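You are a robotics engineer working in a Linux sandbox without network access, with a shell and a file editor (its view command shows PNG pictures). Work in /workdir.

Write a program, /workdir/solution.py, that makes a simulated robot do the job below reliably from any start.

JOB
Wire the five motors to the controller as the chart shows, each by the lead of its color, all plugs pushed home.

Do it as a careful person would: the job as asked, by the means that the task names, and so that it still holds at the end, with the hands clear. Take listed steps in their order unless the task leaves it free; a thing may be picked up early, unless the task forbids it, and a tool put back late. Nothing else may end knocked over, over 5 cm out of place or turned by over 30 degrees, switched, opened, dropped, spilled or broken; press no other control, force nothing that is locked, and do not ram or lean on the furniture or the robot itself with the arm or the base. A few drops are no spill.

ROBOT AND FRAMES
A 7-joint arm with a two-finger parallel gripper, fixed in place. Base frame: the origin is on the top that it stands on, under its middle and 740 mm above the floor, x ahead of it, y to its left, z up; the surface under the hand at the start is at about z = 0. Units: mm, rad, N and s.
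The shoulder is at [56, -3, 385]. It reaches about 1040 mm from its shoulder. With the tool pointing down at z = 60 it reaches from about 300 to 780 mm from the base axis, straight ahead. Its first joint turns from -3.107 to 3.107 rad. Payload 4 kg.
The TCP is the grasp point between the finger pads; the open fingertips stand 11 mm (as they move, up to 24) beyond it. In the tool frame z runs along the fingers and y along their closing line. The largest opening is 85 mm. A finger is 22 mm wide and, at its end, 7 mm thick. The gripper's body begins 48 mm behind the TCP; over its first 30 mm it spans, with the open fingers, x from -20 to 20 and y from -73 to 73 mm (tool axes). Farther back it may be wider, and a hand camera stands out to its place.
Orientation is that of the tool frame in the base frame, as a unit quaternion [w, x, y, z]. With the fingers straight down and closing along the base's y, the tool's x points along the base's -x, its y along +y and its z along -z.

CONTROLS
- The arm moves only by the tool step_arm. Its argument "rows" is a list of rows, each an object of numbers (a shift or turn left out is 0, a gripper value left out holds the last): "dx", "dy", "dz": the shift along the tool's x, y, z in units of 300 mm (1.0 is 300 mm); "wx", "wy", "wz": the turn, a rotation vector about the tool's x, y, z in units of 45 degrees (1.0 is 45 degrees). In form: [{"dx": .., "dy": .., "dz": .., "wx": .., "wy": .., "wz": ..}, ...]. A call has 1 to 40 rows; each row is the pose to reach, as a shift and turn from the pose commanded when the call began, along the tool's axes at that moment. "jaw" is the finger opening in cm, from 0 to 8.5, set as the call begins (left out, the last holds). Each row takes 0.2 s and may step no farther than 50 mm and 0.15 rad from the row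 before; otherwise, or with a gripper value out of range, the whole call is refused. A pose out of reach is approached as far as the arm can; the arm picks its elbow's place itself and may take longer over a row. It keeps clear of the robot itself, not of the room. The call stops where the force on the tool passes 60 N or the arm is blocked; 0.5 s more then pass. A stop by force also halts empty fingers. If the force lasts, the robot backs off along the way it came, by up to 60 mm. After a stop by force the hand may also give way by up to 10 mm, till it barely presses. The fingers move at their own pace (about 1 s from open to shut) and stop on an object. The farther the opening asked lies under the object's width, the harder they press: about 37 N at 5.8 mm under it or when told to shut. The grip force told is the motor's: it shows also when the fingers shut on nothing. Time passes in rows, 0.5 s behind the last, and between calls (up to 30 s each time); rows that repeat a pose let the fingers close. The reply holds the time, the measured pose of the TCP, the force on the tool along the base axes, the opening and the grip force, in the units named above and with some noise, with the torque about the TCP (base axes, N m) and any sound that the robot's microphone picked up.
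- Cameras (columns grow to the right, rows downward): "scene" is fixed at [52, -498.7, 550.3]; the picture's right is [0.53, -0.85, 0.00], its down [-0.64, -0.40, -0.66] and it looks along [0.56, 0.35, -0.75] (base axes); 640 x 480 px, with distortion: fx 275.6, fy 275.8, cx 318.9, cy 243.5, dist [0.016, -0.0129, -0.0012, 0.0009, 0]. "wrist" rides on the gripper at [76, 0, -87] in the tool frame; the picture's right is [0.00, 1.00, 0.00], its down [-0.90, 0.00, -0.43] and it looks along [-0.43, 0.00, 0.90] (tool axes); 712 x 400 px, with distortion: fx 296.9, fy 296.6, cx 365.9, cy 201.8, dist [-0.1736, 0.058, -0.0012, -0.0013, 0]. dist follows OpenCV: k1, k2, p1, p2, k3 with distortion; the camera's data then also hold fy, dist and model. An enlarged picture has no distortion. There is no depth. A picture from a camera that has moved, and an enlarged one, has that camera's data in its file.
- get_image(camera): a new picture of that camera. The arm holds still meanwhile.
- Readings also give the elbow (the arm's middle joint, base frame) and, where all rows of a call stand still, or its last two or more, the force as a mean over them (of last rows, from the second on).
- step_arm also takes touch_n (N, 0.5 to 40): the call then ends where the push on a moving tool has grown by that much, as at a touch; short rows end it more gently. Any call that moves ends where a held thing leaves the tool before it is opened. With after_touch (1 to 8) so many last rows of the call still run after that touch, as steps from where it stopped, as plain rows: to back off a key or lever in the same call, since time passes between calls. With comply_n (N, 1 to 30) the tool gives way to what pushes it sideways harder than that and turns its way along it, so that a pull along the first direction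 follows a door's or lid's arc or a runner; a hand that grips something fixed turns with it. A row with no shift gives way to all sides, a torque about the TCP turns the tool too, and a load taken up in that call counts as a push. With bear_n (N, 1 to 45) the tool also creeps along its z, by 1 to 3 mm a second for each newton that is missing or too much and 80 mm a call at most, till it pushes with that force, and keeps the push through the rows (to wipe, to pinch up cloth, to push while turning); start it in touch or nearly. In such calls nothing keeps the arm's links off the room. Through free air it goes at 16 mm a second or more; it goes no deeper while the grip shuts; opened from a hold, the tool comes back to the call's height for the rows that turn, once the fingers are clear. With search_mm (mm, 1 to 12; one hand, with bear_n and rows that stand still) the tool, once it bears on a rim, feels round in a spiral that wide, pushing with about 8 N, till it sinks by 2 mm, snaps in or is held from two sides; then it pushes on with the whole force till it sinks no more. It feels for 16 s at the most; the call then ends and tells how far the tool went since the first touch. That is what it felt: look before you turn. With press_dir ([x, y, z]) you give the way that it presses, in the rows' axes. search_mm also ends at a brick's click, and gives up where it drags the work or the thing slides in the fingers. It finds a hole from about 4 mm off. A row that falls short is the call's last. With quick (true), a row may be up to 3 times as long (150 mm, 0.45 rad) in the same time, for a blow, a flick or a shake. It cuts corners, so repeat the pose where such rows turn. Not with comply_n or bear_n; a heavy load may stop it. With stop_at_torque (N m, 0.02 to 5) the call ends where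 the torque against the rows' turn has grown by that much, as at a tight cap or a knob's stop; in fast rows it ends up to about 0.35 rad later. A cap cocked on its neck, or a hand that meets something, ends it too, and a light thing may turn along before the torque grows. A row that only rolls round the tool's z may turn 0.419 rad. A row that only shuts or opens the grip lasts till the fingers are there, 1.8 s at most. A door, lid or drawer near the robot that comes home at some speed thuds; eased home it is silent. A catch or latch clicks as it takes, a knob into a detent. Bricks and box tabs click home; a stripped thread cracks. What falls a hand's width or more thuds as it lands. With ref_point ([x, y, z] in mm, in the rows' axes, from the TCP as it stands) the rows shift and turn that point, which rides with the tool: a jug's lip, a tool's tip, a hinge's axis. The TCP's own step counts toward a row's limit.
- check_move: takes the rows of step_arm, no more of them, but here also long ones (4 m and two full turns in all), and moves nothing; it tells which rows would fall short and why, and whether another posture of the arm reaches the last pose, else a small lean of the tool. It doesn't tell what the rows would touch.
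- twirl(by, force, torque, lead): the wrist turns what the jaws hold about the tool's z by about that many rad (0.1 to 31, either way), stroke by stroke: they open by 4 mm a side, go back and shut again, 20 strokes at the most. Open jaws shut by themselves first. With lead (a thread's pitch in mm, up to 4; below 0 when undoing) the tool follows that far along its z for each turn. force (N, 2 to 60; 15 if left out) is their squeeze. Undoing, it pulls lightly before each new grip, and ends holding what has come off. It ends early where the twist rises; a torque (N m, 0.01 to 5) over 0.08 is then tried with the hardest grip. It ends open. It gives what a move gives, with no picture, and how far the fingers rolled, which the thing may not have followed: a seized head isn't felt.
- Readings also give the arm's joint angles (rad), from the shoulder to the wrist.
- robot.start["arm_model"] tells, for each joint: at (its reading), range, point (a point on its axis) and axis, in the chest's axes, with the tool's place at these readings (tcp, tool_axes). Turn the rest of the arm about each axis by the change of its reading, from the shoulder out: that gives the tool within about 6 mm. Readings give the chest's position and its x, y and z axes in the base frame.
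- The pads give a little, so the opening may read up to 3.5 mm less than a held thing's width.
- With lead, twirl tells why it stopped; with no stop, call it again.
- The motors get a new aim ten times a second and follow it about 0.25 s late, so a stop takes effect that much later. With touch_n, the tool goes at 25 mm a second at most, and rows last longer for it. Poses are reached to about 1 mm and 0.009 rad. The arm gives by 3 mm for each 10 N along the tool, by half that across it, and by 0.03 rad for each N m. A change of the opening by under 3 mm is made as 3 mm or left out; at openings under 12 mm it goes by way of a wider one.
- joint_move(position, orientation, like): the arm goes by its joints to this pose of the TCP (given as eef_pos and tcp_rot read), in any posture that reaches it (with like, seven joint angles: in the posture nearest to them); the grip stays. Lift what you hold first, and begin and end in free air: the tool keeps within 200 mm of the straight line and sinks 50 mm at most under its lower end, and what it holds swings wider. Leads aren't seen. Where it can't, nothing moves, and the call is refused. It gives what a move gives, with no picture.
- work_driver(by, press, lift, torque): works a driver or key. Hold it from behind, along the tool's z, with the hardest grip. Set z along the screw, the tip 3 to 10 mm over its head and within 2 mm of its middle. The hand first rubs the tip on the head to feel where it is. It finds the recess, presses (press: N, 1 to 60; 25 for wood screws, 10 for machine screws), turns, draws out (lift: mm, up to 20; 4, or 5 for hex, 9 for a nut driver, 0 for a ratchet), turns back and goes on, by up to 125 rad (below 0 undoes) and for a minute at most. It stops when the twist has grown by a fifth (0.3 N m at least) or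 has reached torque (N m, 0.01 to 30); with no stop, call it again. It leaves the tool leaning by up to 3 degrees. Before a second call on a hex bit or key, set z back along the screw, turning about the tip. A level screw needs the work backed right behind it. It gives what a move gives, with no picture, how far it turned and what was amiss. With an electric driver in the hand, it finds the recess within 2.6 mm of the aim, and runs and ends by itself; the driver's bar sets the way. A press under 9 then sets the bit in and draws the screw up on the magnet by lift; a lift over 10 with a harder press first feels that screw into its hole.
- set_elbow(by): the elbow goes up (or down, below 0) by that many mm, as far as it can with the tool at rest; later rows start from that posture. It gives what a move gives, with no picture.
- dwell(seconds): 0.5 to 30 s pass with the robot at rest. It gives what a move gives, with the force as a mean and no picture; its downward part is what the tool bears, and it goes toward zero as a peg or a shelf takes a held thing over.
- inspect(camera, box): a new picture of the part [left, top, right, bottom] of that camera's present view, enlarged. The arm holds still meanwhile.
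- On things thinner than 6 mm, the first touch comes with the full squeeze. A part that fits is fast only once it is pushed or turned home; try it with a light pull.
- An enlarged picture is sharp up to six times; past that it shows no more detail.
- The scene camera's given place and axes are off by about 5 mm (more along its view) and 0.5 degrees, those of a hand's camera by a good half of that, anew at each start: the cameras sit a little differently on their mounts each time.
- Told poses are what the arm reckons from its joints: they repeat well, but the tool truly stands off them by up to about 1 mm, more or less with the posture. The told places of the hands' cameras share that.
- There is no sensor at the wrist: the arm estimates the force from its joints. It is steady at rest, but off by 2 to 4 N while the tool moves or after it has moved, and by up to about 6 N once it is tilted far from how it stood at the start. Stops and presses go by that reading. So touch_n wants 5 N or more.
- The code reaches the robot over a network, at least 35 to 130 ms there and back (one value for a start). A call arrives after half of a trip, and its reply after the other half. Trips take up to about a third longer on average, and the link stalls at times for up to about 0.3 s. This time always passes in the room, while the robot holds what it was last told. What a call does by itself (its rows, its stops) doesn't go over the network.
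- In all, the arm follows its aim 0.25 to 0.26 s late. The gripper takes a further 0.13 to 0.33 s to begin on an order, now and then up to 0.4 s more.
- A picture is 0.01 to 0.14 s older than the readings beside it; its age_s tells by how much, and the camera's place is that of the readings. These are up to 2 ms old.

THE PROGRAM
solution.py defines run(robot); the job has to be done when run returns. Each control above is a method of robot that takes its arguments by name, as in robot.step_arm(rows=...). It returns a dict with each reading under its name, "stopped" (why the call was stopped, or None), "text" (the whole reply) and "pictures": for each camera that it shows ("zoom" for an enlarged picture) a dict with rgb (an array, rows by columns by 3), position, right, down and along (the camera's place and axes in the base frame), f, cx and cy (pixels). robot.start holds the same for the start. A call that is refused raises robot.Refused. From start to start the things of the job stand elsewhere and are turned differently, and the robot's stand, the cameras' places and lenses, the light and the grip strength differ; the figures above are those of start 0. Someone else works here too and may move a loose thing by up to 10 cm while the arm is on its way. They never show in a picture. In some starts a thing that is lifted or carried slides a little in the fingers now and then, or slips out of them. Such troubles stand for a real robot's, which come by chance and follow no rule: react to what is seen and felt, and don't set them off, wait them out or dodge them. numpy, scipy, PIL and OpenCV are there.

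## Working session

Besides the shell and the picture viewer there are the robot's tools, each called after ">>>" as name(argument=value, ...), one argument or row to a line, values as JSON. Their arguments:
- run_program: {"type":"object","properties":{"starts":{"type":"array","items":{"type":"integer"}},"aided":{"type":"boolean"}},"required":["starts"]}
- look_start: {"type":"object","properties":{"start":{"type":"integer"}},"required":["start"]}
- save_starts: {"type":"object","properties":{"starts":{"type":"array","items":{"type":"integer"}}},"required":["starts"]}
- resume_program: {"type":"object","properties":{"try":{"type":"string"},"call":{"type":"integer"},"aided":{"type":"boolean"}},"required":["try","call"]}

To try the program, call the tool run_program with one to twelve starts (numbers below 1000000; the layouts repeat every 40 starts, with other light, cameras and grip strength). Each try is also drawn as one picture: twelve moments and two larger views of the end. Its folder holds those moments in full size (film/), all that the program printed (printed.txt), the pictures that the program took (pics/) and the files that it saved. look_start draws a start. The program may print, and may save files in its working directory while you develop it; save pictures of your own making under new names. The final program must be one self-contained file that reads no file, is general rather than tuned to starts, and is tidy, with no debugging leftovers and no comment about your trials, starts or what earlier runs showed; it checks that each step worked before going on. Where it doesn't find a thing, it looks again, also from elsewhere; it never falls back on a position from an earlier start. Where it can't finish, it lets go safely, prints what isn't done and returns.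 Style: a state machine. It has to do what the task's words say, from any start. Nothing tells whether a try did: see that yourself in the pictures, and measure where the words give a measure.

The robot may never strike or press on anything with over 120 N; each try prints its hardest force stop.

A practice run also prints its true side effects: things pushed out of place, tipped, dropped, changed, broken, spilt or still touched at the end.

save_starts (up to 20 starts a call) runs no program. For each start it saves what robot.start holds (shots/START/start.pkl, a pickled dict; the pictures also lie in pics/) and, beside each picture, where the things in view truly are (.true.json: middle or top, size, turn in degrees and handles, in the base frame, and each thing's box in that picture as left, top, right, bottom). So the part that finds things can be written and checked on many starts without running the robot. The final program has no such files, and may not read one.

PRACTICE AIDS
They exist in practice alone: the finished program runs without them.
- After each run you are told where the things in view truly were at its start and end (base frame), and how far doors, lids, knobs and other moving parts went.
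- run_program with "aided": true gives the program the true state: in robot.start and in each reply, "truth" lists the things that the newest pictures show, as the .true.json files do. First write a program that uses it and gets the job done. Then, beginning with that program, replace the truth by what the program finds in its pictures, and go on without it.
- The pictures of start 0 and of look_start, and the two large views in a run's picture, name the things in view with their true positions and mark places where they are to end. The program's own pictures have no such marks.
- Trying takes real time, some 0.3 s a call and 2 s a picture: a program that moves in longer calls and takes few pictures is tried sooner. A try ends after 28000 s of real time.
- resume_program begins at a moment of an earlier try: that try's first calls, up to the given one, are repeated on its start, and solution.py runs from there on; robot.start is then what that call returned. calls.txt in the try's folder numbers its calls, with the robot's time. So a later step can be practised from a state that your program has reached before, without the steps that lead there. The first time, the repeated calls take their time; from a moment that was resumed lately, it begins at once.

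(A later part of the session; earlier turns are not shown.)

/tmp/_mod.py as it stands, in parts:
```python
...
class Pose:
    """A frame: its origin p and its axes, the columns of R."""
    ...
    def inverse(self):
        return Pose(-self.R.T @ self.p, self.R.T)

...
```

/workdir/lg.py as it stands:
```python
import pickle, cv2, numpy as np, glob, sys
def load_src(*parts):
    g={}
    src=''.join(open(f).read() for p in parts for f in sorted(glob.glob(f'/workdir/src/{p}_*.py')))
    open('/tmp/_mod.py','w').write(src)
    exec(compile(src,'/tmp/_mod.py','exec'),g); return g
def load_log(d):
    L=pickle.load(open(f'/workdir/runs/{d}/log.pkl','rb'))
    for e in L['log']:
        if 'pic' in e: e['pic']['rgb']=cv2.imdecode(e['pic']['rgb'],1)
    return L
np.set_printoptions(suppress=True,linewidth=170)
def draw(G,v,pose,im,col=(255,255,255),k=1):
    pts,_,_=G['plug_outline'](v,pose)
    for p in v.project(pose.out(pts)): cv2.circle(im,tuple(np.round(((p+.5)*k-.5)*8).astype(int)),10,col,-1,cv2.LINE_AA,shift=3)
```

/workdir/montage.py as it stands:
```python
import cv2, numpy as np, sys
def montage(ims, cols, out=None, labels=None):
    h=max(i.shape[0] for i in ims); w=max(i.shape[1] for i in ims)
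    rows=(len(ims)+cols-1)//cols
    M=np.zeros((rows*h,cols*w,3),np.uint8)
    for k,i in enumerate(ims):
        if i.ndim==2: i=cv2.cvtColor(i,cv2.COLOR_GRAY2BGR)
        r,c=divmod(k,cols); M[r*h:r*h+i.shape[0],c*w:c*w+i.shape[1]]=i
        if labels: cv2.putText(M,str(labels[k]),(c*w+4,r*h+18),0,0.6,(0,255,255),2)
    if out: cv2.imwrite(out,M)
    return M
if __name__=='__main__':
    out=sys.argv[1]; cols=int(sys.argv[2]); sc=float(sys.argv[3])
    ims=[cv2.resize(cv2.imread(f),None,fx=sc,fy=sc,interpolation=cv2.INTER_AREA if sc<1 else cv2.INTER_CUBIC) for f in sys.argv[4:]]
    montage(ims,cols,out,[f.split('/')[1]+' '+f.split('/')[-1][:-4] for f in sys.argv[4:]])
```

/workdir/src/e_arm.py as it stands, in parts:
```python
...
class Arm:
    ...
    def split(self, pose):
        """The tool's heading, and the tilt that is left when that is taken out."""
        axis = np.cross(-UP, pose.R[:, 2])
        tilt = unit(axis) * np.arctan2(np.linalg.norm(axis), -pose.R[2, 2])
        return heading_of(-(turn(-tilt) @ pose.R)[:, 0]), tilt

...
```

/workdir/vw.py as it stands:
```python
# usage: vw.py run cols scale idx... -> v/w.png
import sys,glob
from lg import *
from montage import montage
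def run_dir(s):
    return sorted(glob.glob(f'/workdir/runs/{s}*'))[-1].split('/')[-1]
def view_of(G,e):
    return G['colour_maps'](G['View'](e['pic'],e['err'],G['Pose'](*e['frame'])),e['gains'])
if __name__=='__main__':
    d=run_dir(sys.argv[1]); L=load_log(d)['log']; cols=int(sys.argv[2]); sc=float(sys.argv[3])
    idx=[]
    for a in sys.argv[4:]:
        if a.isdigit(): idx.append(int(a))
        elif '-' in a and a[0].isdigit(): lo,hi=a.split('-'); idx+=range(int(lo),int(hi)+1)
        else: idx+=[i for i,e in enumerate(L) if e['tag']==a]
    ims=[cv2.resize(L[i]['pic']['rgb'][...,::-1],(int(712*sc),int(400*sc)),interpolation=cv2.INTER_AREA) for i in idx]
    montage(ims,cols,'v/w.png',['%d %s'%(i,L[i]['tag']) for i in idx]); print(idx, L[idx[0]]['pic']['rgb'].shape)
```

>>> run_program(
  starts=[0,1,2,3,5,6,9,12,14,16,19,23],
  aided=true,
)

```text
start 0: the program ran to its end; ended at 605 s after 394 calls; force stops 0; side effects: none; picture: runs/012_start0/film.png
truly, at the start (base frame, mm): red motor lead middle [297.0, -508.0, 3.0]; red plug middle [371.0, -451.0, 6.0], turned -71.0 degrees; red plug middle [391.0, -507.0, 6.0], turned -71.0 degrees; green motor lead middle [193.0, -339.0, 9.0]; green plug middle [201.0, -241.0, 6.0], turned -22.0 degrees; green plug middle [257.0, -263.0, 6.0], turned -22.0 degrees; blue motor lead middle [386.0, -654.0, 3.0]; blue plug middle [466.0, -606.0, 6.0], turned -77.0 degrees; blue plug middle [479.0, -664.0, 6.0], turned -77.0 degrees; yellow motor lead middle [44.0, -238.0, 3.0]; yellow plug middle [94.0, -159.0, 6.0], turned -51.0 degrees; yellow plug middle [132.0, -205.0, 6.0], turned -51.0 degrees; orange motor lead middle [165.0, -398.0, 3.0]; orange plug middle [239.0, -341.0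, 6.0], turned -71.0 degrees; orange plug middle [259.0, -398.0, 6.0], turned -71.0 degrees; wiring chart middle [536.0, -257.0, 133.0], turned -52.0 degrees
truly, at the end (base frame, mm): red motor lead middle [178.0, -305.0, 19.0]; red plug middle [178.0, -190.0, 35.0], turned -44.0 degrees; red plug middle [281.0, -277.0, 34.0], turned -45.0 degrees; green motor lead middle [202.0, -338.0, 20.0]; green plug middle [224.0, -236.0, 34.0], turned -45.0 degrees; green plug middle [307.0, -304.0, 34.0], turned -46.0 degrees; blue motor lead middle [317.0, -445.0, 21.0]; blue plug middle [334.0, -331.0, 34.0], turned -44.0 degrees; blue plug middle [429.0, -441.0, 34.0], turned -46.0 degrees; yellow motor lead middle [353.0, -478.0, 21.0]; yellow plug middle [361.0, -358.0, 34.0], turned -43.0 degrees; yellow plug middle [474.0, -487.0, 34.0], turned -48.0 degrees; orange motor lead middle [386.0, -504.0, 21.0]; orange plug middle [387.0, -384.0, 34.0], turned -48.0 degrees; orange plug middle [519.0, -532.0, 34.0], turned -50.0 degrees; wiring chart middle [536.0, -257.0, 133.0], turned -52.0 degrees
Not done: the green lead is not plugged into the controller.
o9 o4 g6 g1 y8++ y3 b2 b7 r5! rM r5 r0! r0 | seated 9 cpu 38

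start 1: the program ran to its end; ended at 639 s after 415 calls; force stops 0; side effects: none; picture: runs/012_start1/film.png
truly, at the start (base frame, mm): red motor lead middle [450.0, 37.0, 4.0]; red plug middle [522.0, -23.0, 6.0], turned -148.0 degrees; red plug middle [471.0, -55.0, 6.0], turned -148.0 degrees; green motor lead middle [746.0, 65.0, 3.0]; green plug middle [740.0, -27.0, 6.0], turned 146.0 degrees; green plug middle [690.0, 7.0, 6.0], turned 146.0 degrees; blue motor lead middle [365.0, 43.0, 4.0]; blue plug middle [356.0, -52.0, 7.0], turned 156.0 degrees; blue plug middle [301.0, -26.0, 6.0], turned 156.0 degrees; yellow motor lead middle [793.0, 141.0, 0.0]; yellow plug middle [830.0, 54.0, 6.0], turned -175.0 degrees; yellow plug middle [770.0, 50.0, 6.0], turned -175.0 degrees; orange motor lead middle [622.0, -2.0, 3.0]; orange plug middle [677.0, -82.0, 6.0], turned -170.0 degrees; orange plug middle [618.0, -93.0, 6.0], turned -170.0 degrees
truly, at the end (base frame, mm): red motor lead middle [663.0, 30.0, 3.0]; red plug middle [720.0, -39.0, 6.0], turned -161.0 degrees; red plug middle [635.0, -53.0, 6.0], turned 123.0 degrees; green motor lead middle [711.0, -15.0, 22.0]; green plug middle [775.0, -91.0, 34.0], turned 180.0 degrees; green plug middle [669.0, -102.0, 34.0], turned 179.0 degrees; blue motor lead middle [486.0, -17.0, 4.0]; blue plug middle [434.0, -86.0, 6.0], turned 132.0 degrees; blue plug middle [472.0, -87.0, 7.0], turned 179.0 degrees; yellow motor lead middle [512.0, -16.0, 17.0]; yellow plug middle [592.0, -102.0, 34.0], turned -179.0 degrees; yellow plug middle [420.0, -91.0, 34.0], turned 179.0 degrees; orange motor lead middle [458.0, -14.0, 21.0]; orange plug middle [554.0, -102.0, 34.0],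 turned -179.0 degrees; orange plug middle [356.0, -91.0, 35.0], turned 178.0 degrees; wiring chart middle [709.0, -371.0, 133.0], turned -173.0 degrees
Not done: the red lead is not plugged into the controller.
Not done: the red lead is not plugged into the motor.
Not done: the blue lead is not plugged into the controller.
Not done: the blue lead is not plugged into the motor.
o9 oM o4 y8+++ y3 g1 g6 rM b7 P7 rM r5v r5! rM! rC ? rC | seated 6 cpu 60

start 2: the program ran to its end; ended at 684 s after 399 calls; force stops 0; side effects: none; picture: runs/012_start2/film.png
truly, at the start (base frame, mm): red motor lead middle [550.0, 343.0, 4.0]; red plug middle [488.0, 412.0, 6.0], turned 24.0 degrees; red plug middle [542.0, 437.0, 6.0], turned 23.0 degrees; green motor lead middle [399.0, 124.0, 3.0]; green plug middle [345.0, 200.0, 6.0], turned 16.0 degrees; green plug middle [403.0, 218.0, 6.0], turned 16.0 degrees; blue motor lead middle [676.0, 455.0, 3.0]; blue plug middle [608.0, 519.0, 6.0], turned 28.0 degrees; blue plug middle [661.0, 547.0, 6.0], turned 28.0 degrees; yellow motor lead middle [359.0, 53.0, 4.0]; yellow plug middle [279.0, 104.0, 6.0], turned 39.0 degrees; yellow plug middle [327.0, 140.0, 6.0], turned 39.0 degrees; orange motor lead middle [510.0, 292.0, 3.0]; orange plug middle [420.0, 311.0, 6.0], turned 59.0 degrees; orange plug middle [447.0, 363.0, 7.0], turned 58.0 degrees; wiring chart middle [311.0, 536.0, 133.0], turned 36.0 degrees
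truly, at the end (base frame, mm): red motor lead middle [330.0, 110.0, 13.0]; red plug middle [260.0, 178.0, 34.0], turned 44.0 degrees; red plug middle [403.0, 207.0, 8.0], turned -30.0 degrees; green motor lead middle [399.0, 202.0, 13.0]; green plug middle [307.0, 224.0, 34.0], turned 45.0 degrees; green plug middle [374.0, 307.0, 34.0], turned 45.0 degrees; blue motor lead middle [555.0, 323.0, 12.0]; blue plug middle [442.0, 296.0, 6.0], turned 84.0 degrees; blue plug middle [512.0, 428.0, 35.0], turned 44.0 degrees; yellow motor lead middle [357.0, 49.0, 3.0]; yellow plug middle [278.0, 104.0, 6.0], turned 37.0 degrees; yellow plug middle [329.0, 135.0, 6.0], turned 38.0 degrees; orange motor lead middle [390.0, 147.0, 15.0]; orange plug middle [439.0, 202.0, 9.0], turned -51.0 degrees; orange plug middle [379.0, 225.0, 9.0], turned 17.0 degrees; wiring chart middle [311.0, 536.0, 133.0], turned 36.0 degrees
Not done: the red lead is not plugged into the controller.
Not done: the blue lead is not plugged into the controller.
Not done: the yellow lead is not plugged into the controller.
Not done: the yellow lead is not plugged into the motor.
Not done: the orange lead is not plugged into the controller.
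Not done: the orange lead is not plugged into the motor.
g6 g1 o9+v r5 rM rM! rM! rC rM! rC rC rC b2v b7++v b7+++ b2! | seated 4 cpu 63

start 3: the program ran to its end; ended at 546 s after 357 calls; force stops 0; side effects: none; picture: runs/012_start3/film.png
truly, at the start (base frame, mm): red motor lead middle [341.0, -521.0, 4.0]; red plug middle [435.0, -485.0, 6.0], turned -87.0 degrees; red plug middle [426.0, -558.0, 6.0], turned -92.0 degrees; green motor lead middle [192.0, -334.0, 3.0]; green plug middle [210.0, -242.0, 6.0], turned -30.0 degrees; green plug middle [262.0, -272.0, 6.0], turned -30.0 degrees; blue motor lead middle [486.0, -715.0, 3.0]; blue plug middle [465.0, -624.0, 6.0], turned -6.0 degrees; blue plug middle [525.0, -630.0, 6.0], turned -6.0 degrees; yellow motor lead middle [-31.0, -262.0, 3.0]; yellow plug middle [33.0, -194.0, 6.0], turned -62.0 degrees; yellow plug middle [61.0, -247.0, 6.0], turned -62.0 degrees; orange motor lead middle [315.0, -524.0, 3.0]; orange plug middle [297.0, -436.0, 6.0], turned -8.0 degrees; orange plug middle [356.0, -436.0, 6.0], turned -8.0 degrees
truly, at the end (base frame, mm): red motor lead middle [167.0, -292.0, 19.0]; red plug middle [178.0, -190.0, 35.0], turned -44.0 degrees; red plug middle [280.0, -277.0, 35.0], turned -45.0 degrees; green motor lead middle [205.0, -332.0, 15.0]; green plug middle [224.0, -237.0, 33.0], turned -43.0 degrees; green plug middle [307.0, -304.0, 34.0], turned -46.0 degrees; blue motor lead middle [318.0, -444.0, 15.0]; blue plug middle [334.0, -331.0, 34.0], turned -45.0 degrees; blue plug middle [428.0, -441.0, 34.0], turned -47.0 degrees; yellow motor lead middle [354.0, -478.0, 18.0]; yellow plug middle [361.0, -358.0, 33.0], turned -45.0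 degrees; yellow plug middle [474.0, -487.0, 34.0], turned -47.0 degrees; orange motor lead middle [392.0, -512.0, 20.0]; orange plug middle [388.0, -385.0, 34.0], turned -43.0 degrees; orange plug middle [520.0, -532.0, 34.0], turned -47.0 degrees; wiring chart middle [473.0, -77.0, 133.0], turned -37.0 degrees
Not done: the green lead is not plugged into the controller.
g6+ g1 o9 o4 b2 b7 y8 y3 rC rC r5 r0 | seated 9 cpu 37

start 5: the program ran to its end; ended at 665 s after 425 calls; force stops 0; side effects: none; picture: runs/012_start5/film.png
truly, at the start (base frame, mm): red motor lead middle [303.0, -589.0, 3.0]; red plug middle [339.0, -502.0, 6.0], turned -41.0 degrees; red plug middle [384.0, -541.0, 6.0], turned -41.0 degrees; green motor lead middle [136.0, -364.0, 3.0]; green plug middle [147.0, -271.0, 6.0], turned -26.0 degrees; green plug middle [201.0, -297.0, 6.0], turned -26.0 degrees; blue motor lead middle [449.0, -596.0, 3.0]; blue plug middle [533.0, -553.0, 6.0], turned -81.0 degrees; blue plug middle [542.0, -613.0, 6.0], turned -81.0 degrees; yellow motor lead middle [-31.0, -282.0, 2.0]; yellow plug middle [44.0, -226.0, 6.0], turned -72.0 degrees; yellow plug middle [63.0, -283.0, 6.0], turned -72.0 degrees; orange motor lead middle [360.0, -516.0, 3.0]; orange plug middle [381.0, -424.0, 6.0], turned -32.0 degrees; orange plug middle [432.0, -456.0, 6.0], turned -32.0 degrees
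truly, at the end (base frame, mm): red motor lead middle [214.0, -388.0, 13.0]; red plug middle [194.0, -336.0, 6.0], turned -29.0 degrees; red plug middle [281.0, -277.0, 34.0], turned -43.0 degrees; green motor lead middle [222.0, -397.0, 12.0]; green plug middle [216.0, -354.0, 6.0], turned -79.0 degrees; green plug middle [307.0, -304.0, 34.0], turned -44.0 degrees; blue motor lead middle [449.0, -596.0, 3.0]; blue plug middle [533.0, -553.0, 6.0], turned -81.0 degrees; blue plug middle [542.0, -613.0, 6.0], turned -81.0 degrees; yellow motor lead middle [356.0, -480.0, 19.0]; yellow plug middle [361.0, -358.0, 35.0], turned -45.0 degrees; yellow plug middle [474.0, -487.0, 34.0], turned -46.0 degrees; orange motor lead middle [396.0, -513.0, 17.0]; orange plug middle [388.0, -385.0, 34.0], turned -44.0 degrees; orange plug middle [520.0, -533.0, 35.0], turned -45.0 degrees; wiring chart middle [577.0, -190.0, 133.0], turned -59.0 degrees
Not done: the red lead is not plugged into the motor.
Not done: the blue lead is not plugged into the controller.
Not done: the blue lead is not plugged into the motor.
g6 g1 r5+++ P5 o4 o9++ r0 rM! y8++ P8 y3 rC rM! rC rM! rM! rC rM! | seated 7 cpu 41

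start 6: the program ran to its end; ended at 656 s after 413 calls; force stops 0; side effects: none; picture: runs/012_start6/film.png
truly, at the start (base frame, mm): red motor lead middle [679.0, -239.0, 3.0]; red plug middle [675.0, -145.0, 6.0], turned -16.0 degrees; red plug middle [733.0, -162.0, 6.0], turned -16.0 degrees; green motor lead middle [393.0, -277.0, 4.0]; green plug middle [354.0, -191.0, 6.0], turned 5.0 degrees; green plug middle [414.0, -186.0, 6.0], turned 5.0 degrees; blue motor lead middle [876.0, -207.0, 3.0]; blue plug middle [826.0, -128.0, 6.0], turned 14.0 degrees; blue plug middle [884.0, -114.0, 6.0], turned 14.0 degrees; yellow motor lead middle [211.0, -151.0, 3.0]; yellow plug middle [152.0, -78.0, 6.0], turned 21.0 degrees; yellow plug middle [208.0, -57.0, 6.0], turned 21.0 degrees; orange motor lead middle [455.0, -250.0, 3.0]; orange plug middle [461.0, -156.0, 6.0], turned -23.0 degrees; orange plug middle [517.0, -179.0, 6.0], turned -23.0 degrees
truly, at the end (base frame, mm): red motor lead middle [385.0, -191.0, 18.0]; red plug middle [310.0, -109.0, 34.0], turned 1.0 degrees; red plug middle [444.0, -98.0, 34.0], turned -1.0 degrees; green motor lead middle [429.0, -190.0, 15.0]; green plug middle [375.0, -109.0, 34.0], turned 0.0 degrees; green plug middle [482.0, -98.0, 34.0], turned -1.0 degrees; blue motor lead middle [599.0, -189.0, 18.0]; blue plug middle [520.0, -98.0, 34.0], turned 1.0 degrees; blue plug middle [664.0, -109.0, 34.0], turned -1.0 degrees; yellow motor lead middle [646.0, -189.0, 17.0]; yellow plug middle [558.0, -98.0, 34.0], turned 1.0 degrees; yellow plug middle [730.0, -109.0, 34.0], turned 0.0 degrees; orange motor lead middle [642.0, -249.0, 22.0]; orange plug middle [565.0, -204.0, 11.0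], turned -117.0 degrees; orange plug middle [622.0, -197.0, 11.0], turned -138.0 degrees; wiring chart middle [574.0, 154.0, 133.0], turned -4.0 degrees
Not done: the orange lead is not plugged into the controller.
Not done: the orange lead is not plugged into the motor.
o9+++v g6 g1 r5 rM r0 b2 P2 b7 y8 P8 y3 oC ? oM! oC oC ? | seated 8 cpu 48

start 9: the program ran to its end; ended at 579 s after 377 calls; force stops 0; side effects: none; picture: runs/012_start9/film.png
truly, at the start (base frame, mm): red motor lead middle [671.0, -118.0, 9.0]; red plug middle [682.0, -20.0, 6.0], turned -24.0 degrees; red plug middle [737.0, -45.0, 6.0], turned -24.0 degrees; green motor lead middle [484.0, -131.0, 3.0]; green plug middle [414.0, -69.0, 6.0], turned 30.0 degrees; green plug middle [465.0, -39.0, 6.0], turned 30.0 degrees; blue motor lead middle [922.0, -185.0, 3.0]; blue plug middle [888.0, -97.0, 6.0], turned 2.0 degrees; blue plug middle [948.0, -95.0, 6.0], turned 2.0 degrees; yellow motor lead middle [360.0, -102.0, 3.0]; yellow plug middle [338.0, -14.0, 6.0], turned 4.0 degrees; yellow plug middle [398.0, -11.0, 6.0], turned 4.0 degrees; orange motor lead middle [648.0, -176.0, 3.0]; orange plug middle [590.0, -102.0, 6.0], turned 19.0 degrees; orange plug middle [647.0, -82.0, 6.0], turned 19.0 degrees
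truly, at the end (base frame, mm): red motor lead middle [454.0, -93.0, 16.0]; red plug middle [360.0, -9.0, 34.0], turned 1.0 degrees; red plug middle [491.0, -13.0, 9.0], turned 8.0 degrees; green motor lead middle [523.0, -72.0, 24.0]; green plug middle [426.0, -9.0, 34.0], turned 3.0 degrees; green plug middle [532.0, 2.0, 34.0], turned 1.0 degrees; blue motor lead middle [544.0, -166.0, 6.0]; blue plug middle [545.0, -63.0, 30.0], turned -21.0 degrees; blue plug middle [654.0, -132.0, 6.0], turned -61.0 degrees; yellow motor lead middle [677.0, -85.0, 14.0]; yellow plug middle [608.0, 2.0, 34.0], turned 0.0 degrees; yellow plug middle [780.0, -9.0, 34.0], turned -1.0 degrees; orange motor lead middle [743.0, -83.0, 14.0]; orange plug middle [646.0, 2.0, 34.0], turned 1.0 degrees; orange plug middle [845.0, -9.0, 34.0], turned -1.0 degrees
Not done: the blue lead is not plugged into the controller.
Not done: the blue lead is not plugged into the motor.
r5 rM r0 g6 g1 oC o4 oC o9 bM! yC y8! y8 y3 bC ? | seated 8 cpu 48

start 12: the program ran to its end; ended at 602 s after 406 calls; force stops 0; side effects: none; picture: runs/012_start12/film.png
truly, at the start (base frame, mm): red motor lead middle [782.0, -230.0, 3.0]; red plug middle [765.0, -138.0, 6.0], turned -8.0 degrees; red plug middle [824.0, -146.0, 6.0], turned -8.0 degrees; green motor lead middle [460.0, -317.0, 2.0]; green plug middle [446.0, -225.0, 6.0], turned -10.0 degrees; green plug middle [505.0, -235.0, 6.0], turned -10.0 degrees; blue motor lead middle [866.0, -352.0, -2.0]; blue plug middle [852.0, -260.0, 6.0], turned -10.0 degrees; blue plug middle [911.0, -270.0, 6.0], turned -10.0 degrees; yellow motor lead middle [301.0, -200.0, 3.0]; yellow plug middle [240.0, -128.0, 6.0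], turned 21.0 degrees; yellow plug middle [296.0, -106.0, 6.0], turned 21.0 degrees; orange motor lead middle [632.0, -202.0, 3.0]; orange plug middle [658.0, -111.0, 6.0], turned -35.0 degrees; orange plug middle [707.0, -146.0, 6.0], turned -35.0 degrees; wiring chart middle [731.0, 164.0, 133.0], turned -3.0 degrees
truly, at the end (base frame, mm): red motor lead middle [431.0, -190.0, 19.0]; red plug middle [360.0, -109.0, 34.0], turned 1.0 degrees; red plug middle [494.0, -98.0, 35.0], turned 0.0 degrees; green motor lead middle [480.0, -191.0, 16.0]; green plug middle [425.0, -109.0, 34.0], turned 0.0 degrees; green plug middle [532.0, -98.0, 34.0], turned -1.0 degrees; blue motor lead middle [866.0, -352.0, -2.0]; blue plug middle [852.0, -260.0, 6.0], turned -10.0 degrees; blue plug middle [911.0, -270.0, 6.0], turned -10.0 degrees; yellow motor lead middle [301.0, -200.0, 3.0]; yellow plug middle [240.0, -128.0, 6.0], turned 21.0 degrees; yellow plug middle [296.0, -106.0, 6.0], turned 21.0 degrees; orange motor lead middle [602.0, -204.0, 15.0]; orange plug middle [646.0, -99.0, 35.0], turned 2.0 degrees; orange plug middle [654.0, -177.0, 7.0], turned -23.0 degrees; wiring chart middle [731.0, 164.0, 133.0], turned -3.0 degrees
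Not done: the green lead is not plugged into the controller.
Not done: the blue lead is not plugged into the controller.
Not done: the blue lead is not plugged into the motor.
Not done: the yellow lead is not plugged into the controller.
Not done: the yellow lead is not plugged into the motor.
Not done: the orange lead is not plugged into the motor.
g6 g1 r5 r0 o4 o9! o9! o9v oM o9! o9! o9! o9! oM oM o9! | seated 4 cpu 59

start 14: the program ran to its end; ended at 690 s after 433 calls; force stops 0; side effects: none; picture: runs/012_start14/film.png
truly, at the start (base frame, mm): red motor lead middle [669.0, -264.0, 3.0]; red plug middle [684.0, -171.0, 6.0], turned -28.0 degrees; red plug middle [737.0, -199.0, 6.0], turned -28.0 degrees; green motor lead middle [534.0, -284.0, 3.0]; green plug middle [459.0, -228.0, 6.0], turned 34.0 degrees; green plug middle [509.0, -194.0, 6.0], turned 34.0 degrees; blue motor lead middle [877.0, -246.0, 3.0]; blue plug middle [819.0, -173.0, 6.0], turned 20.0 degrees; blue plug middle [876.0, -153.0, 6.0], turned 20.0 degrees; yellow motor lead middle [198.0, -157.0, 3.0]; yellow plug middle [212.0, -64.0, 6.0], turned -27.0 degrees; yellow plug middle [265.0, -92.0, 6.0], turned -27.0 degrees; orange motor lead middle [666.0, -201.0, 8.0]; orange plug middle [617.0, -112.0, 6.0], turned 2.0 degrees; orange plug middle [677.0, -110.0, 6.0], turned 2.0 degrees
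truly, at the end (base frame, mm): red motor lead middle [440.0, -188.0, 19.0]; red plug middle [494.0, -98.0, 34.0], turned 179.0 degrees; red plug middle [360.0, -109.0, 34.0], turned -179.0 degrees; green motor lead middle [482.0, -191.0, 15.0]; green plug middle [425.0, -109.0, 34.0], turned 1.0 degrees; green plug middle [531.0, -98.0, 34.0], turned -2.0 degrees; blue motor lead middle [638.0, -189.0, 14.0]; blue plug middle [570.0, -98.0, 34.0], turned 1.0 degrees; blue plug middle [714.0, -109.0, 33.0], turned -2.0 degrees; yellow motor lead middle [499.0, -238.0, 7.0]; yellow plug middle [384.0, -161.0, 6.0], turned 47.0 degrees; yellow plug middle [597.0, -155.0, 7.0], turned -26.0 degrees; orange motor lead middle [461.0, -273.0, 7.0]; orange plug middle [476.0, -206.0, 11.0], turned -40.0 degrees; orange plug middle [450.0, -188.0, 8.0], turned 1.0 degrees; wiring chart middle [589.0, 138.0, 133.0], turned -4.0 degrees
Not done: the yellow lead is not plugged into the controller.
Not done: the yellow lead is not plugged into the motor.
Not done: the orange lead is not plugged into the controller.
Not done: the orange lead is not plugged into the motor.
g6 g1 o9v b2 b7 rM r5+v r5 rC r0v r0 o4 P4 oM o9! o9! yM | seated 6 cpu 57

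start 16: the program ran to its end; ended at 595 s after 388 calls; force stops 0; side effects: none; picture: runs/012_start16/film.png
truly, at the start (base frame, mm): red motor lead middle [683.0, 358.0, 3.0]; red plug middle [593.0, 386.0, 6.0], turned 54.0 degrees; red plug middle [628.0, 435.0, 6.0], turned 54.0 degrees; green motor lead middle [402.0, 166.0, 3.0]; green plug middle [344.0, 240.0, 6.0], turned 19.0 degrees; green plug middle [401.0, 260.0, 6.0], turned 19.0 degrees; blue motor lead middle [685.0, 455.0, 3.0]; blue plug middle [594.0, 504.0, 6.0], turned 17.0 degrees; blue plug middle [651.0, 522.0, 6.0], turned 17.0 degrees; yellow motor lead middle [317.0, -44.0, 3.0]; yellow plug middle [271.0, 38.0, 6.0], turned 11.0 degrees; yellow plug middle [330.0, 49.0, 6.0], turned 11.0 degrees; orange motor lead middle [562.0, 283.0, 3.0]; orange plug middle [475.0, 317.0, 6.0], turned 50.0 degrees; orange plug middle [513.0, 363.0, 6.0], turned 50.0 degrees
truly, at the end (base frame, mm): red motor lead middle [366.0, 168.0, 17.0]; red plug middle [261.0, 178.0, 34.0], turned 46.0 degrees; red plug middle [348.0, 280.0, 34.0], turned 44.0 degrees; green motor lead middle [431.0, 226.0, 8.0]; green plug middle [346.0, 249.0, 6.0], turned 52.0 degrees; green plug middle [376.0, 308.0, 33.0], turned 50.0 degrees; blue motor lead middle [532.0, 340.0, 18.0]; blue plug middle [402.0, 334.0, 34.0], turned 46.0 degrees; blue plug middle [511.0, 428.0, 34.0], turned 43.0 degrees; yellow motor lead middle [553.0, 358.0, 17.0]; yellow plug middle [428.0, 361.0, 34.0], turned 46.0 degrees; yellow plug middle [557.0, 474.0, 34.0], turned 42.0 degrees; orange motor lead middle [523.0, 283.0, 17.0]; orange plug middle [434.0, 214.0, 12.0], turned 113.0 degrees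; orange plug middle [455.0, 388.0, 34.0], turned 45.0 degrees; wiring chart middle [210.0, 554.0, 133.0], turned 37.0 degrees
Not done: the green lead is not plugged into the controller.
Not done: the green lead is not plugged into the motor.
Not done: the orange lead is not plugged into the motor.
g1 r5 r0 b2 b7 y8+ y3 P3 oC o4 oM! oC oC oC ? ? ? | seated 7 cpu 51

start 19: the program ran to its end; ended at 665 s after 410 calls; force stops 1, the hardest at 75 N; side effects: none; picture: runs/012_start19/film.png
truly, at the start (base frame, mm): red motor lead middle [654.0, -214.0, 3.0]; red plug middle [643.0, -121.0, 6.0], turned -12.0 degrees; red plug middle [701.0, -133.0, 6.0], turned -12.0 degrees; green motor lead middle [381.0, -269.0, 3.0]; green plug middle [352.0, -180.0, 6.0], turned -1.0 degrees; green plug middle [412.0, -181.0, 6.0], turned -1.0 degrees; blue motor lead middle [955.0, -129.0, 3.0]; blue plug middle [879.0, -73.0, 6.0], turned 35.0 degrees; blue plug middle [928.0, -39.0, 6.0], turned 35.0 degrees; yellow motor lead middle [283.0, -223.0, 3.0]; yellow plug middle [244.0, -147.0, 6.0], turned 20.0 degrees; yellow plug middle [301.0, -126.0, 6.0], turned 20.0 degrees; orange motor lead middle [531.0, -251.0, 3.0]; orange plug middle [513.0, -159.0, 6.0], turned -8.0 degrees; orange plug middle [573.0, -167.0, 6.0], turned -8.0 degrees; wiring chart middle [467.0, 205.0, 133.0], turned -15.0 degrees
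truly, at the end (base frame, mm): red motor lead middle [391.0, -190.0, 16.0]; red plug middle [310.0, -109.0, 34.0], turned 1.0 degrees; red plug middle [444.0, -98.0, 35.0], turned 0.0 degrees; green motor lead middle [430.0, -190.0, 17.0]; green plug middle [375.0, -109.0, 34.0], turned 1.0 degrees; green plug middle [482.0, -98.0, 34.0], turned -1.0 degrees; blue motor lead middle [767.0, -163.0, 18.0]; blue plug middle [773.0, -185.0, 23.0], turned -119.0 degrees; blue plug middle [868.0, -82.0, 6.0], turned -46.0 degrees; yellow motor lead middle [651.0, -187.0, 19.0]; yellow plug middle [730.0, -109.0, 34.0], turned 179.0 degrees; yellow plug middle [558.0, -98.0, 34.0], turned -178.0 degrees; orange motor lead middle [687.0, -183.0, 15.0]; orange plug middle [596.0, -98.0, 34.0], turned 1.0 degrees; orange plug middle [794.0, -109.0, 34.0], turned -3.0 degrees
Not done: the blue lead is not plugged into the controller.
Not done: the blue lead is not plugged into the motor.
o9 P9 o4 g1 g6 r5! r5 ? ? rM r0 yM y8 y3 bC bC bC | seated 8 cpu 39

start 23: the program ran to its end; ended at 587 s after 402 calls; force stops 0; side effects: none; picture: runs/012_start23/film.png
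truly, at the start (base frame, mm): red motor lead middle [730.0, 1.0, 3.0]; red plug middle [705.0, 91.0, 6.0], turned -3.0 degrees; red plug middle [765.0, 88.0, 6.0], turned -3.0 degrees; green motor lead middle [459.0, -90.0, 4.0]; green plug middle [404.0, -11.0, 6.0], turned 16.0 degrees; green plug middle [464.0, 1.0, 6.0], turned 16.0 degrees; blue motor lead middle [937.0, 15.0, 3.0]; blue plug middle [921.0, 107.0, 6.0], turned -8.0 degrees; blue plug middle [980.0, 99.0, 6.0], turned -8.0 degrees; yellow motor lead middle [266.0, 91.0, 3.0]; yellow plug middle [223.0, 163.0, 6.0], turned 31.0 degrees; yellow plug middle [274.0, 194.0, 6.0], turned 31.0 degrees; orange motor lead middle [544.0, -78.0, 3.0]; orange plug middle [560.0, 13.0, 6.0], turned -31.0 degrees; orange plug middle [614.0, -14.0, 6.0], turned -28.0 degrees; wiring chart middle [635.0, 374.0, 133.0], turned 0.0 degrees
truly, at the end (base frame, mm): red motor lead middle [430.0, 10.0, 19.0]; red plug middle [360.0, 91.0, 34.0], turned 1.0 degrees; red plug middle [494.0, 102.0, 34.0], turned 0.0 degrees; green motor lead middle [479.0, 10.0, 15.0]; green plug middle [425.0, 91.0, 34.0], turned 0.0 degrees; green plug middle [532.0, 102.0, 34.0], turned -1.0 degrees; blue motor lead middle [937.0, 15.0, 3.0]; blue plug middle [921.0, 107.0, 6.0], turned -8.0 degrees; blue plug middle [980.0, 99.0, 6.0], turned -8.0 degrees; yellow motor lead middle [266.0, 91.0, 3.0]; yellow plug middle [223.0, 163.0, 6.0], turned 31.0 degrees; yellow plug middle [274.0, 194.0, 6.0], turned 31.0 degrees; orange motor lead middle [659.0, -72.0, 5.0]; orange plug middle [650.0, -6.0, 6.0], turned 0.0 degrees; orange plug middle [589.0, -19.0, 7.0], turned 60.0 degrees; wiring chart middle [635.0, 374.0,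 133.0], turned 0.0 degrees
Not done: the blue lead is not plugged into the controller.
Not done: the blue lead is not plugged into the motor.
Not done: the yellow lead is not plugged into the controller.
Not done: the yellow lead is not plugged into the motor.
Not done: the orange lead is not plugged into the controller.
Not done: the orange lead is not plugged into the motor.
g6 g1 r5! r5 rM r0 oC o9! o9v o4! o9! o9! o9! o9! o9! o9! | seated 4 cpu 51
```

```bash
cd /workdir && ls runs | tail -14 && for d in runs/012_*; do echo -n "$d: "; tail -1 $d/printed.txt; done; grep -h '    gap' runs/012_*/trace.txt | awk '{print $2":"$3}' | tr '\n' ' '
```

```text
010_start7
011_start7
012_start0
012_start1
012_start12
012_start14
012_start16
012_start19
012_start2
012_start23
012_start3
012_start5
012_start6
012_start9
runs/012_start0: o9 o4 g6 g1 y8++ y3 b2 b7 r5! rM r5 r0! r0 | seated 9 cpu 38
runs/012_start1: o9 oM o4 y8+++ y3 g1 g6 rM b7 P7 rM r5v r5! rM! rC ? rC | seated 6 cpu 60
runs/012_start12: g6 g1 r5 r0 o4 o9! o9! o9v oM o9! o9! o9! o9! oM oM o9! | seated 4 cpu 59
runs/012_start14: g6 g1 o9v b2 b7 rM r5+v r5 rC r0v r0 o4 P4 oM o9! o9! yM | seated 6 cpu 57
runs/012_start16: g1 r5 r0 b2 b7 y8+ y3 P3 oC o4 oM! oC oC oC ? ? ? | seated 7 cpu 51
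runs/012_start19: o9 P9 o4 g1 g6 r5! r5 ? ? rM r0 yM y8 y3 bC bC bC | seated 8 cpu 39
runs/012_start2: g6 g1 o9+v r5 rM rM! rM! rC rM! rC rC rC b2v b7++v b7+++ b2! | seated 4 cpu 63
runs/012_start23: g6 g1 r5! r5 rM r0 oC o9! o9v o4! o9! o9! o9! o9! o9! o9! | seated 4 cpu 51
runs/012_start3: g6+ g1 o9 o4 b2 b7 y8 y3 rC rC r5 r0 | seated 9 cpu 37
runs/012_start5: g6 g1 r5+++ P5 o4 o9++ r0 rM! y8++ P8 y3 rC rM! rC rM! rM! rC rM! | seated 7 cpu 41
runs/012_start6: o9+++v g6 g1 r5 rM r0 b2 P2 b7 y8 P8 y3 oC ? oM! oC oC ? | seated 8 cpu 48
runs/012_start9: r5 rM r0 g6 g1 oC o4 oC o9 bM! yC y8! y8 y3 bC ? | seated 8 cpu 48
9:1.1 4:1.3 6:1.3 1:None 8:1.7 3:1.3 2:-2.4 7:1.0 5:1.2 0:1.3 9:1.9 4:1.3 8:2.2 3:1.6 1:-2.3 6:0.8 7:None 7:None 6:0.5 1:None 5:0.3 0:1.0 4:1.4 6:1.8 1:-2.0 2:-2.1 7:0.4 5:1.9 0:1.7 4:None 4:None 1:None 5:1.1 0:1.5 2:-2.3 7:0.8 8:1.0 3:5.3 3:1.0 4:1.2 9:3.5 9:-0.6 4:0.6 1:1.2 6:1.5 5:2.0 0:1.6 8:-0.2 3:0.8 6:0.6 1:-2.4 5:0.4 7:1.8 6:0.3 1:-2.6 5:-0.0 0:1.1 6:1.7 1:None 9:-0.2 4:0.9 2:-2.5 7:0.4 8:0.1 3:0.9 5:1.7 0:1.3 6:0.7 1:-2.5 5:None 5:None 4:1.3 9:1.6 0:1.2 8:2.9 8:1.5 3:1.4 6:0.6 1:1.1 5:1.0 0:1.2 2:4.1 2:-2.3 7:1.5 8:5.1 8:1.5 3:1.4 5:0.9 0:1.2 6:1.1 1:-2.5 4:1.0 9:1.0 8:1.2 3:1.0 
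```

```bash
cd /workdir && cat > pushes.py <<'EOF'
import sys,glob,re
only=len(sys.argv)>2
for d in sorted(glob.glob(f'runs/{sys.argv[1]}*')):
    L=open(d+'/trace.txt').read().split('\n'); plan=''; g0=''
    for i,l in enumerate(L):
        if l.startswith('    plan'): m=re.search(r'plan (\w).* (b\d+ a\d+) sock (\w+).*lean/roll (\[.*\]) (tip \S+) reach (\d+)',l); plan=' '.join(m.groups())
        if l.startswith('push'):
            b=[]
            for k in L[i+1:]:
                if not k.startswith(' '): break
                b.append(k.strip())
            t=' '.join(b); t=re.sub(r' prior \[[^]]*\]\[[^]]*\]','',t); t=re.sub(r'F \[[^]]*\] ','',t); t=re.sub(r'#\d+ ','',t)
            if not only or 'snap' not in t: print(d[9:].replace('start','s'),l.split()[-1],plan,'|',t.replace('held ','').replace('socket ','').replace('heard: ',''))
EOF
python pushes.py 012 x
```

```text
s0 p49 y b0 a0 8 [9 -0] tip 0 257 | [-9.0 0.5 21.3][0.8 14.6 0.6] 0.69 18.0 None [209.8 -43.7 52.6] 18.0 r18: T
s0 p50 y b0 a0 8 [9 -0] tip 0 257 | [-8.6 0.5 21.1][0.4 13.6 0.8] 0.69 18.0 None [210.1 -43.5 55.0] 18.0 r19: T
s1 p37 y b0 a0 8 [-0 0] tip 0 713 | [-3.0 -0.8 17.4][0.6 -7.7 0.4] 0.69 18.1 [-0.0 -0.3 -0.4] [208.3 -31.6 52.4] 18.1 r12: T
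s1 p38 y b0 a0 8 [-0 0] tip 0 713 | [-2.6 -0.8 17.9][0.9 -6.7 0.1] 0.79 18.1 [-0.0 -0.4 -0.4] [209.1 -32.2 52.5] 18.1 r12: T
s1 p39 y b0 a0 8 [-0 0] tip 0 713 | [-3.3 -1.0 18.4][0.6 -5.9 0.0] 0.84 18.1 [-0.0 -0.5 -0.4] [209.3 -32.5 51.4] 18.1 r13: T
s1 p85 b b5 a0 7 [-0 0] tip 0 334 | [-2.9 -1.0 20.5][-3.7 6.4 -2.3] 0.69 18.1 None [145.1 -27.0 54.6] 18.1 r16: T
s1 p101 r b0 a0 5 [0 13] tip 0 483 | [-4.0 -0.9 22.3][-8.8 0.9 0.6] 0.84 18.8
s12 p71 o b0 a0 9 [0 -13] tip 0 555 | [-6.2 1.4 22.4][10.6 -0.6 -0.1] 0.81 19.2
s14 p31 o b0 a0 9 [-0 -13] tip 0 557 | [-4.7 0.9 22.8][11.2 -2.8 -0.3] 0.78 19.2
s14 p63 r b0 a0 5 [-0 0] tip 0 457 | [-6.5 0.7 21.5][-0.1 -15.1 -0.3] 0.91 18.0 [-0.3 -0.4 -0.4] [-210.0 -27.2 57.7] 18.0 r13: T
s14 p64 r b0 a0 5 [-0 0] tip 0 457 | [-6.1 0.5 21.1][-0.1 -17.8 -0.2] 0.89 18.0
s14 t=416 r b96 a0 0 [-0 0] tip 5 472 | 
s14 p103 o b0 a0 4 [0 13] tip 0 490 | [-13.4 0.2 20.5][-1.0 17.0 -0.3] 0.98 18.0 [0.1 0.0 0.0] [76.5 -32.2 51.0] 18.0 r20: T
s16 p58 y b0 a0 8 [-0 0] tip 0 279 | [-3.8 0.3 18.0][0.4 -7.5 -0.0] 0.71 18.1 [-0.3 0.1 0.1] [209.9 -30.7 53.3] 18.1 r20: T
s16 p68 y b27 a22 3 [-0 0] tip 5 483 | [-6.3 0.1 22.1][-4.8 2.8 0.4] 0.93 18.3 [-0.3 -0.0 -0.0] [39.4 -22.0 57.2] 18.3 r18: T
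s19 p13 o b0 a0 9 [0 -13] tip 0 469 | [-3.8 1.2 23.6][9.4 -0.3 0.5] 0.80 18.8 [0.6 0.8 1.0] [272.7 -27.9 59.4] 18.4 r22: T
s2 p31 o b0 a0 9 [0 -13] tip 0 463 | [-3.5 0.8 22.0][10.3 2.4 -4.6] 0.70 19.7 [0.0 -0.6 -0.6] [271.4 -33.5 55.1] 18.0 r22: T
s2 p32 o b0 a0 9 [0 -13] tip 0 463 | [-0.9 -1.0 21.5][-3.6 6.6 -4.3] 0.73 18.0
s2 p85 b b0 a0 2 [17 -0] tip 0 717 | [-0.6 -0.1 21.9][-2.1 17.6 -0.5] 0.69 18.0
s2 p93 b b0 a0 7 [-0 0] tip 0 606 | [-3.0 0.0 17.2][-0.2 -9.1 0.0] 0.70 18.0 [0.1 -0.3 -0.3] [144.4 -30.6 51.5] 18.0 r19: T
s2 p94 b b0 a0 7 [-0 0] tip 0 606 | [-2.1 0.1 17.8][-0.1 -7.1 0.2] 0.86 18.0 [-0.1 -0.3 -0.3] [144.8 -27.2 54.8] 18.0 r21: T
s2 p95 b b0 a0 7 [-0 0] tip 0 606 | [-4.1 -0.1 19.8][0.3 -23.9 0.3] 0.87 18.0
s2 p103 b b0 a0 7 [-0 0] tip 0 589 | [-3.7 0.2 17.4][0.1 -8.7 0.1] 0.71 18.0 [-0.1 -0.2 -0.2] [144.8 -30.6 53.3] 18.0 r19: T
s2 p104 b b0 a0 7 [-0 0] tip 0 589 | [-2.7 -0.0 18.0][-0.1 -5.7 0.2] 0.86 18.0 [0.1 -0.4 -0.3] [144.5 -27.8 54.6] 18.0 r21: T
s2 p105 b b0 a0 7 [-0 0] tip 0 589 | [-2.6 -0.2 18.2][0.0 -5.1 0.2] 0.72 18.0 [0.1 -0.6 -0.5] [144.2 -31.8 51.3] 18.0 r18: T
s23 p72 o b0 a0 9 [-0 -13] tip -0 541 | [-3.6 -0.4 22.9][9.7 -0.6 -0.1] 0.75 18.9
s3 p13 g b0 a0 6 [-0 0] tip 0 290 | [-3.3 1.1 18.3][0.1 -7.6 -0.2] 0.71 18.0 [-0.3 -0.2 -0.2] [-144.9 -30.8 53.1] 18.0 r10: T
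s5 p31 r b0 a0 5 [17 0] tip 0 619 | [-4.0 0.8 23.8][-0.2 17.1 -0.0] 0.98 18.0 [-0.2 -0.1 -0.2] [-208.9 -37.8 55.4] 18.0 r13: T
s5 p32 r b0 a0 5 [17 0] tip 0 619 | [-5.0 1.0 24.3][-0.1 16.7 -0.1] 0.96 18.0 [0.1 -0.0 -0.1] [-207.9 -38.8 57.7] 18.0 r12: T
s5 p33 r b0 a0 5 [17 0] tip 0 619 | [-4.8 1.0 24.4][-0.1 17.2 -0.1] 0.96 18.0 [0.0 -0.0 -0.0] [-208.6 -37.9 55.2] 18.0 r13: T
s5 p34 r b0 a0 5 [17 0] tip 0 619 | [-5.3 0.9 25.0][-0.3 15.9 -0.2] 0.87 18.0 [0.1 0.1 0.1] [-208.9 -37.4 56.0] 18.0 r13: T
s5 p56 o b0 a0 9 [-0 0] tip 0 588 | [-2.8 0.9 18.0][1.6 -6.5 0.3] 0.72 18.0 [-0.2 -0.4 -0.4] [274.9 -31.2 52.9] 18.0 r20: T
s5 p57 o b0 a0 9 [-0 0] tip 0 588 | [-2.7 0.8 18.3][0.4 -5.7 0.1] 0.77 18.0 [0.1 -0.4 -0.3] [275.1 -27.7 54.6] 18.0 r21: T
s5 p85 y b0 a0 8 [-0 0] tip 0 289 | [-6.0 0.6 21.9][-0.6 -13.6 -0.3] 0.81 18.0 [0.1 -0.2 -0.2] [211.0 -27.6 57.7] 18.0 r19: T
s5 p86 y b0 a0 8 [-0 0] tip 0 289 | [-5.8 0.7 21.5][-0.7 -10.2 -0.3] 0.94 18.0 [0.1 -0.4 -0.3] [210.7 -28.8 56.9] 18.0 r19: T
s5 p87 y b0 a0 8 [-0 0] tip 0 289 | [-5.2 1.1 21.0][0.0 -4.7 0.0] 0.95 18.0 [-0.1 -0.4 -0.3] [210.2 -26.1 54.6] 18.0 r22: T
s6 p13 o b0 a0 9 [0 -13] tip 0 419 | [-3.0 0.4 22.6][11.4 -1.5 0.1] 0.84 19.3 [0.2 -0.3 -0.3] [270.6 -29.2 57.7] 18.8 r22: T
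s6 p14 o b0 a0 9 [0 -13] tip 0 419 | [-2.4 0.3 22.6][9.7 -0.4 0.1] 0.97 18.8 [0.3 -0.5 -0.4] [270.9 -30.6 58.4] 18.5 r22: T
s6 p15 o b0 a0 9 [0 -13] tip 0 419 | [-2.6 0.3 22.9][6.1 2.0 0.2] 0.90 18.5 [0.3 -0.3 -0.3] [272.4 -31.3 56.6] 17.9 r22: T
s6 p16 o b0 a0 9 [0 -13] tip 0 419 | [-2.4 0.2 22.7][3.0 -0.7 0.0] 0.84 17.9
s6 p66 b b0 a0 2 [-0 -13] tip 0 714 | [-10.0 0.1 23.1][8.7 -0.6 0.5] 0.93 18.8 [0.3 -0.0 0.0] [-3.4 -22.6 57.6] 18.5 r18: T
s6 p85 y b0 a0 8 [17 -0] tip 0 259 | [-9.6 0.1 25.2][-1.8 15.1 0.1] 0.87 17.9 [0.1 -0.1 -0.2] [210.4 -38.8 58.3] 17.9 r24: T
```

```bash
cd /workdir && cat > t_h2.py <<'EOF'
from vw import *
G=load_src('a','b','c','d'); Pose=G['Pose']
ims=[];lab=[]
for a in sys.argv[1:]:
    r,idx=a.split(':'); L=load_log(run_dir(r))['log']
    for i in map(int,idx.split(',')):
        e=L[i]; v=view_of(G,e); tool=Pose(*e['tool']); guess=tool@Pose(*e['grip'])
        pose,f=G['held_plug'](v,e['colour'],guess)
        im=v.rgb[...,::-1].copy(); draw(G,v,pose,im,(255,0,255))
        g=tool.inverse()@pose
        ims.append(im[:,190:530]); lab.append('%s:%d %.0f %.2f'%(r[9:],i,np.degrees(G['turn_vector'](np.diag([-1,1,-1.])@g.R))[1],f))
montage(ims,4,'v/w.png',lab)
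EOF
python t_h2.py 012_start2:92,93,95 012_start3:13 012_start14:62,63 012_start0:49 012_start5:31 012_start5:84,85 012_start6:13 012_start1:37
```

```text
(no output)
```

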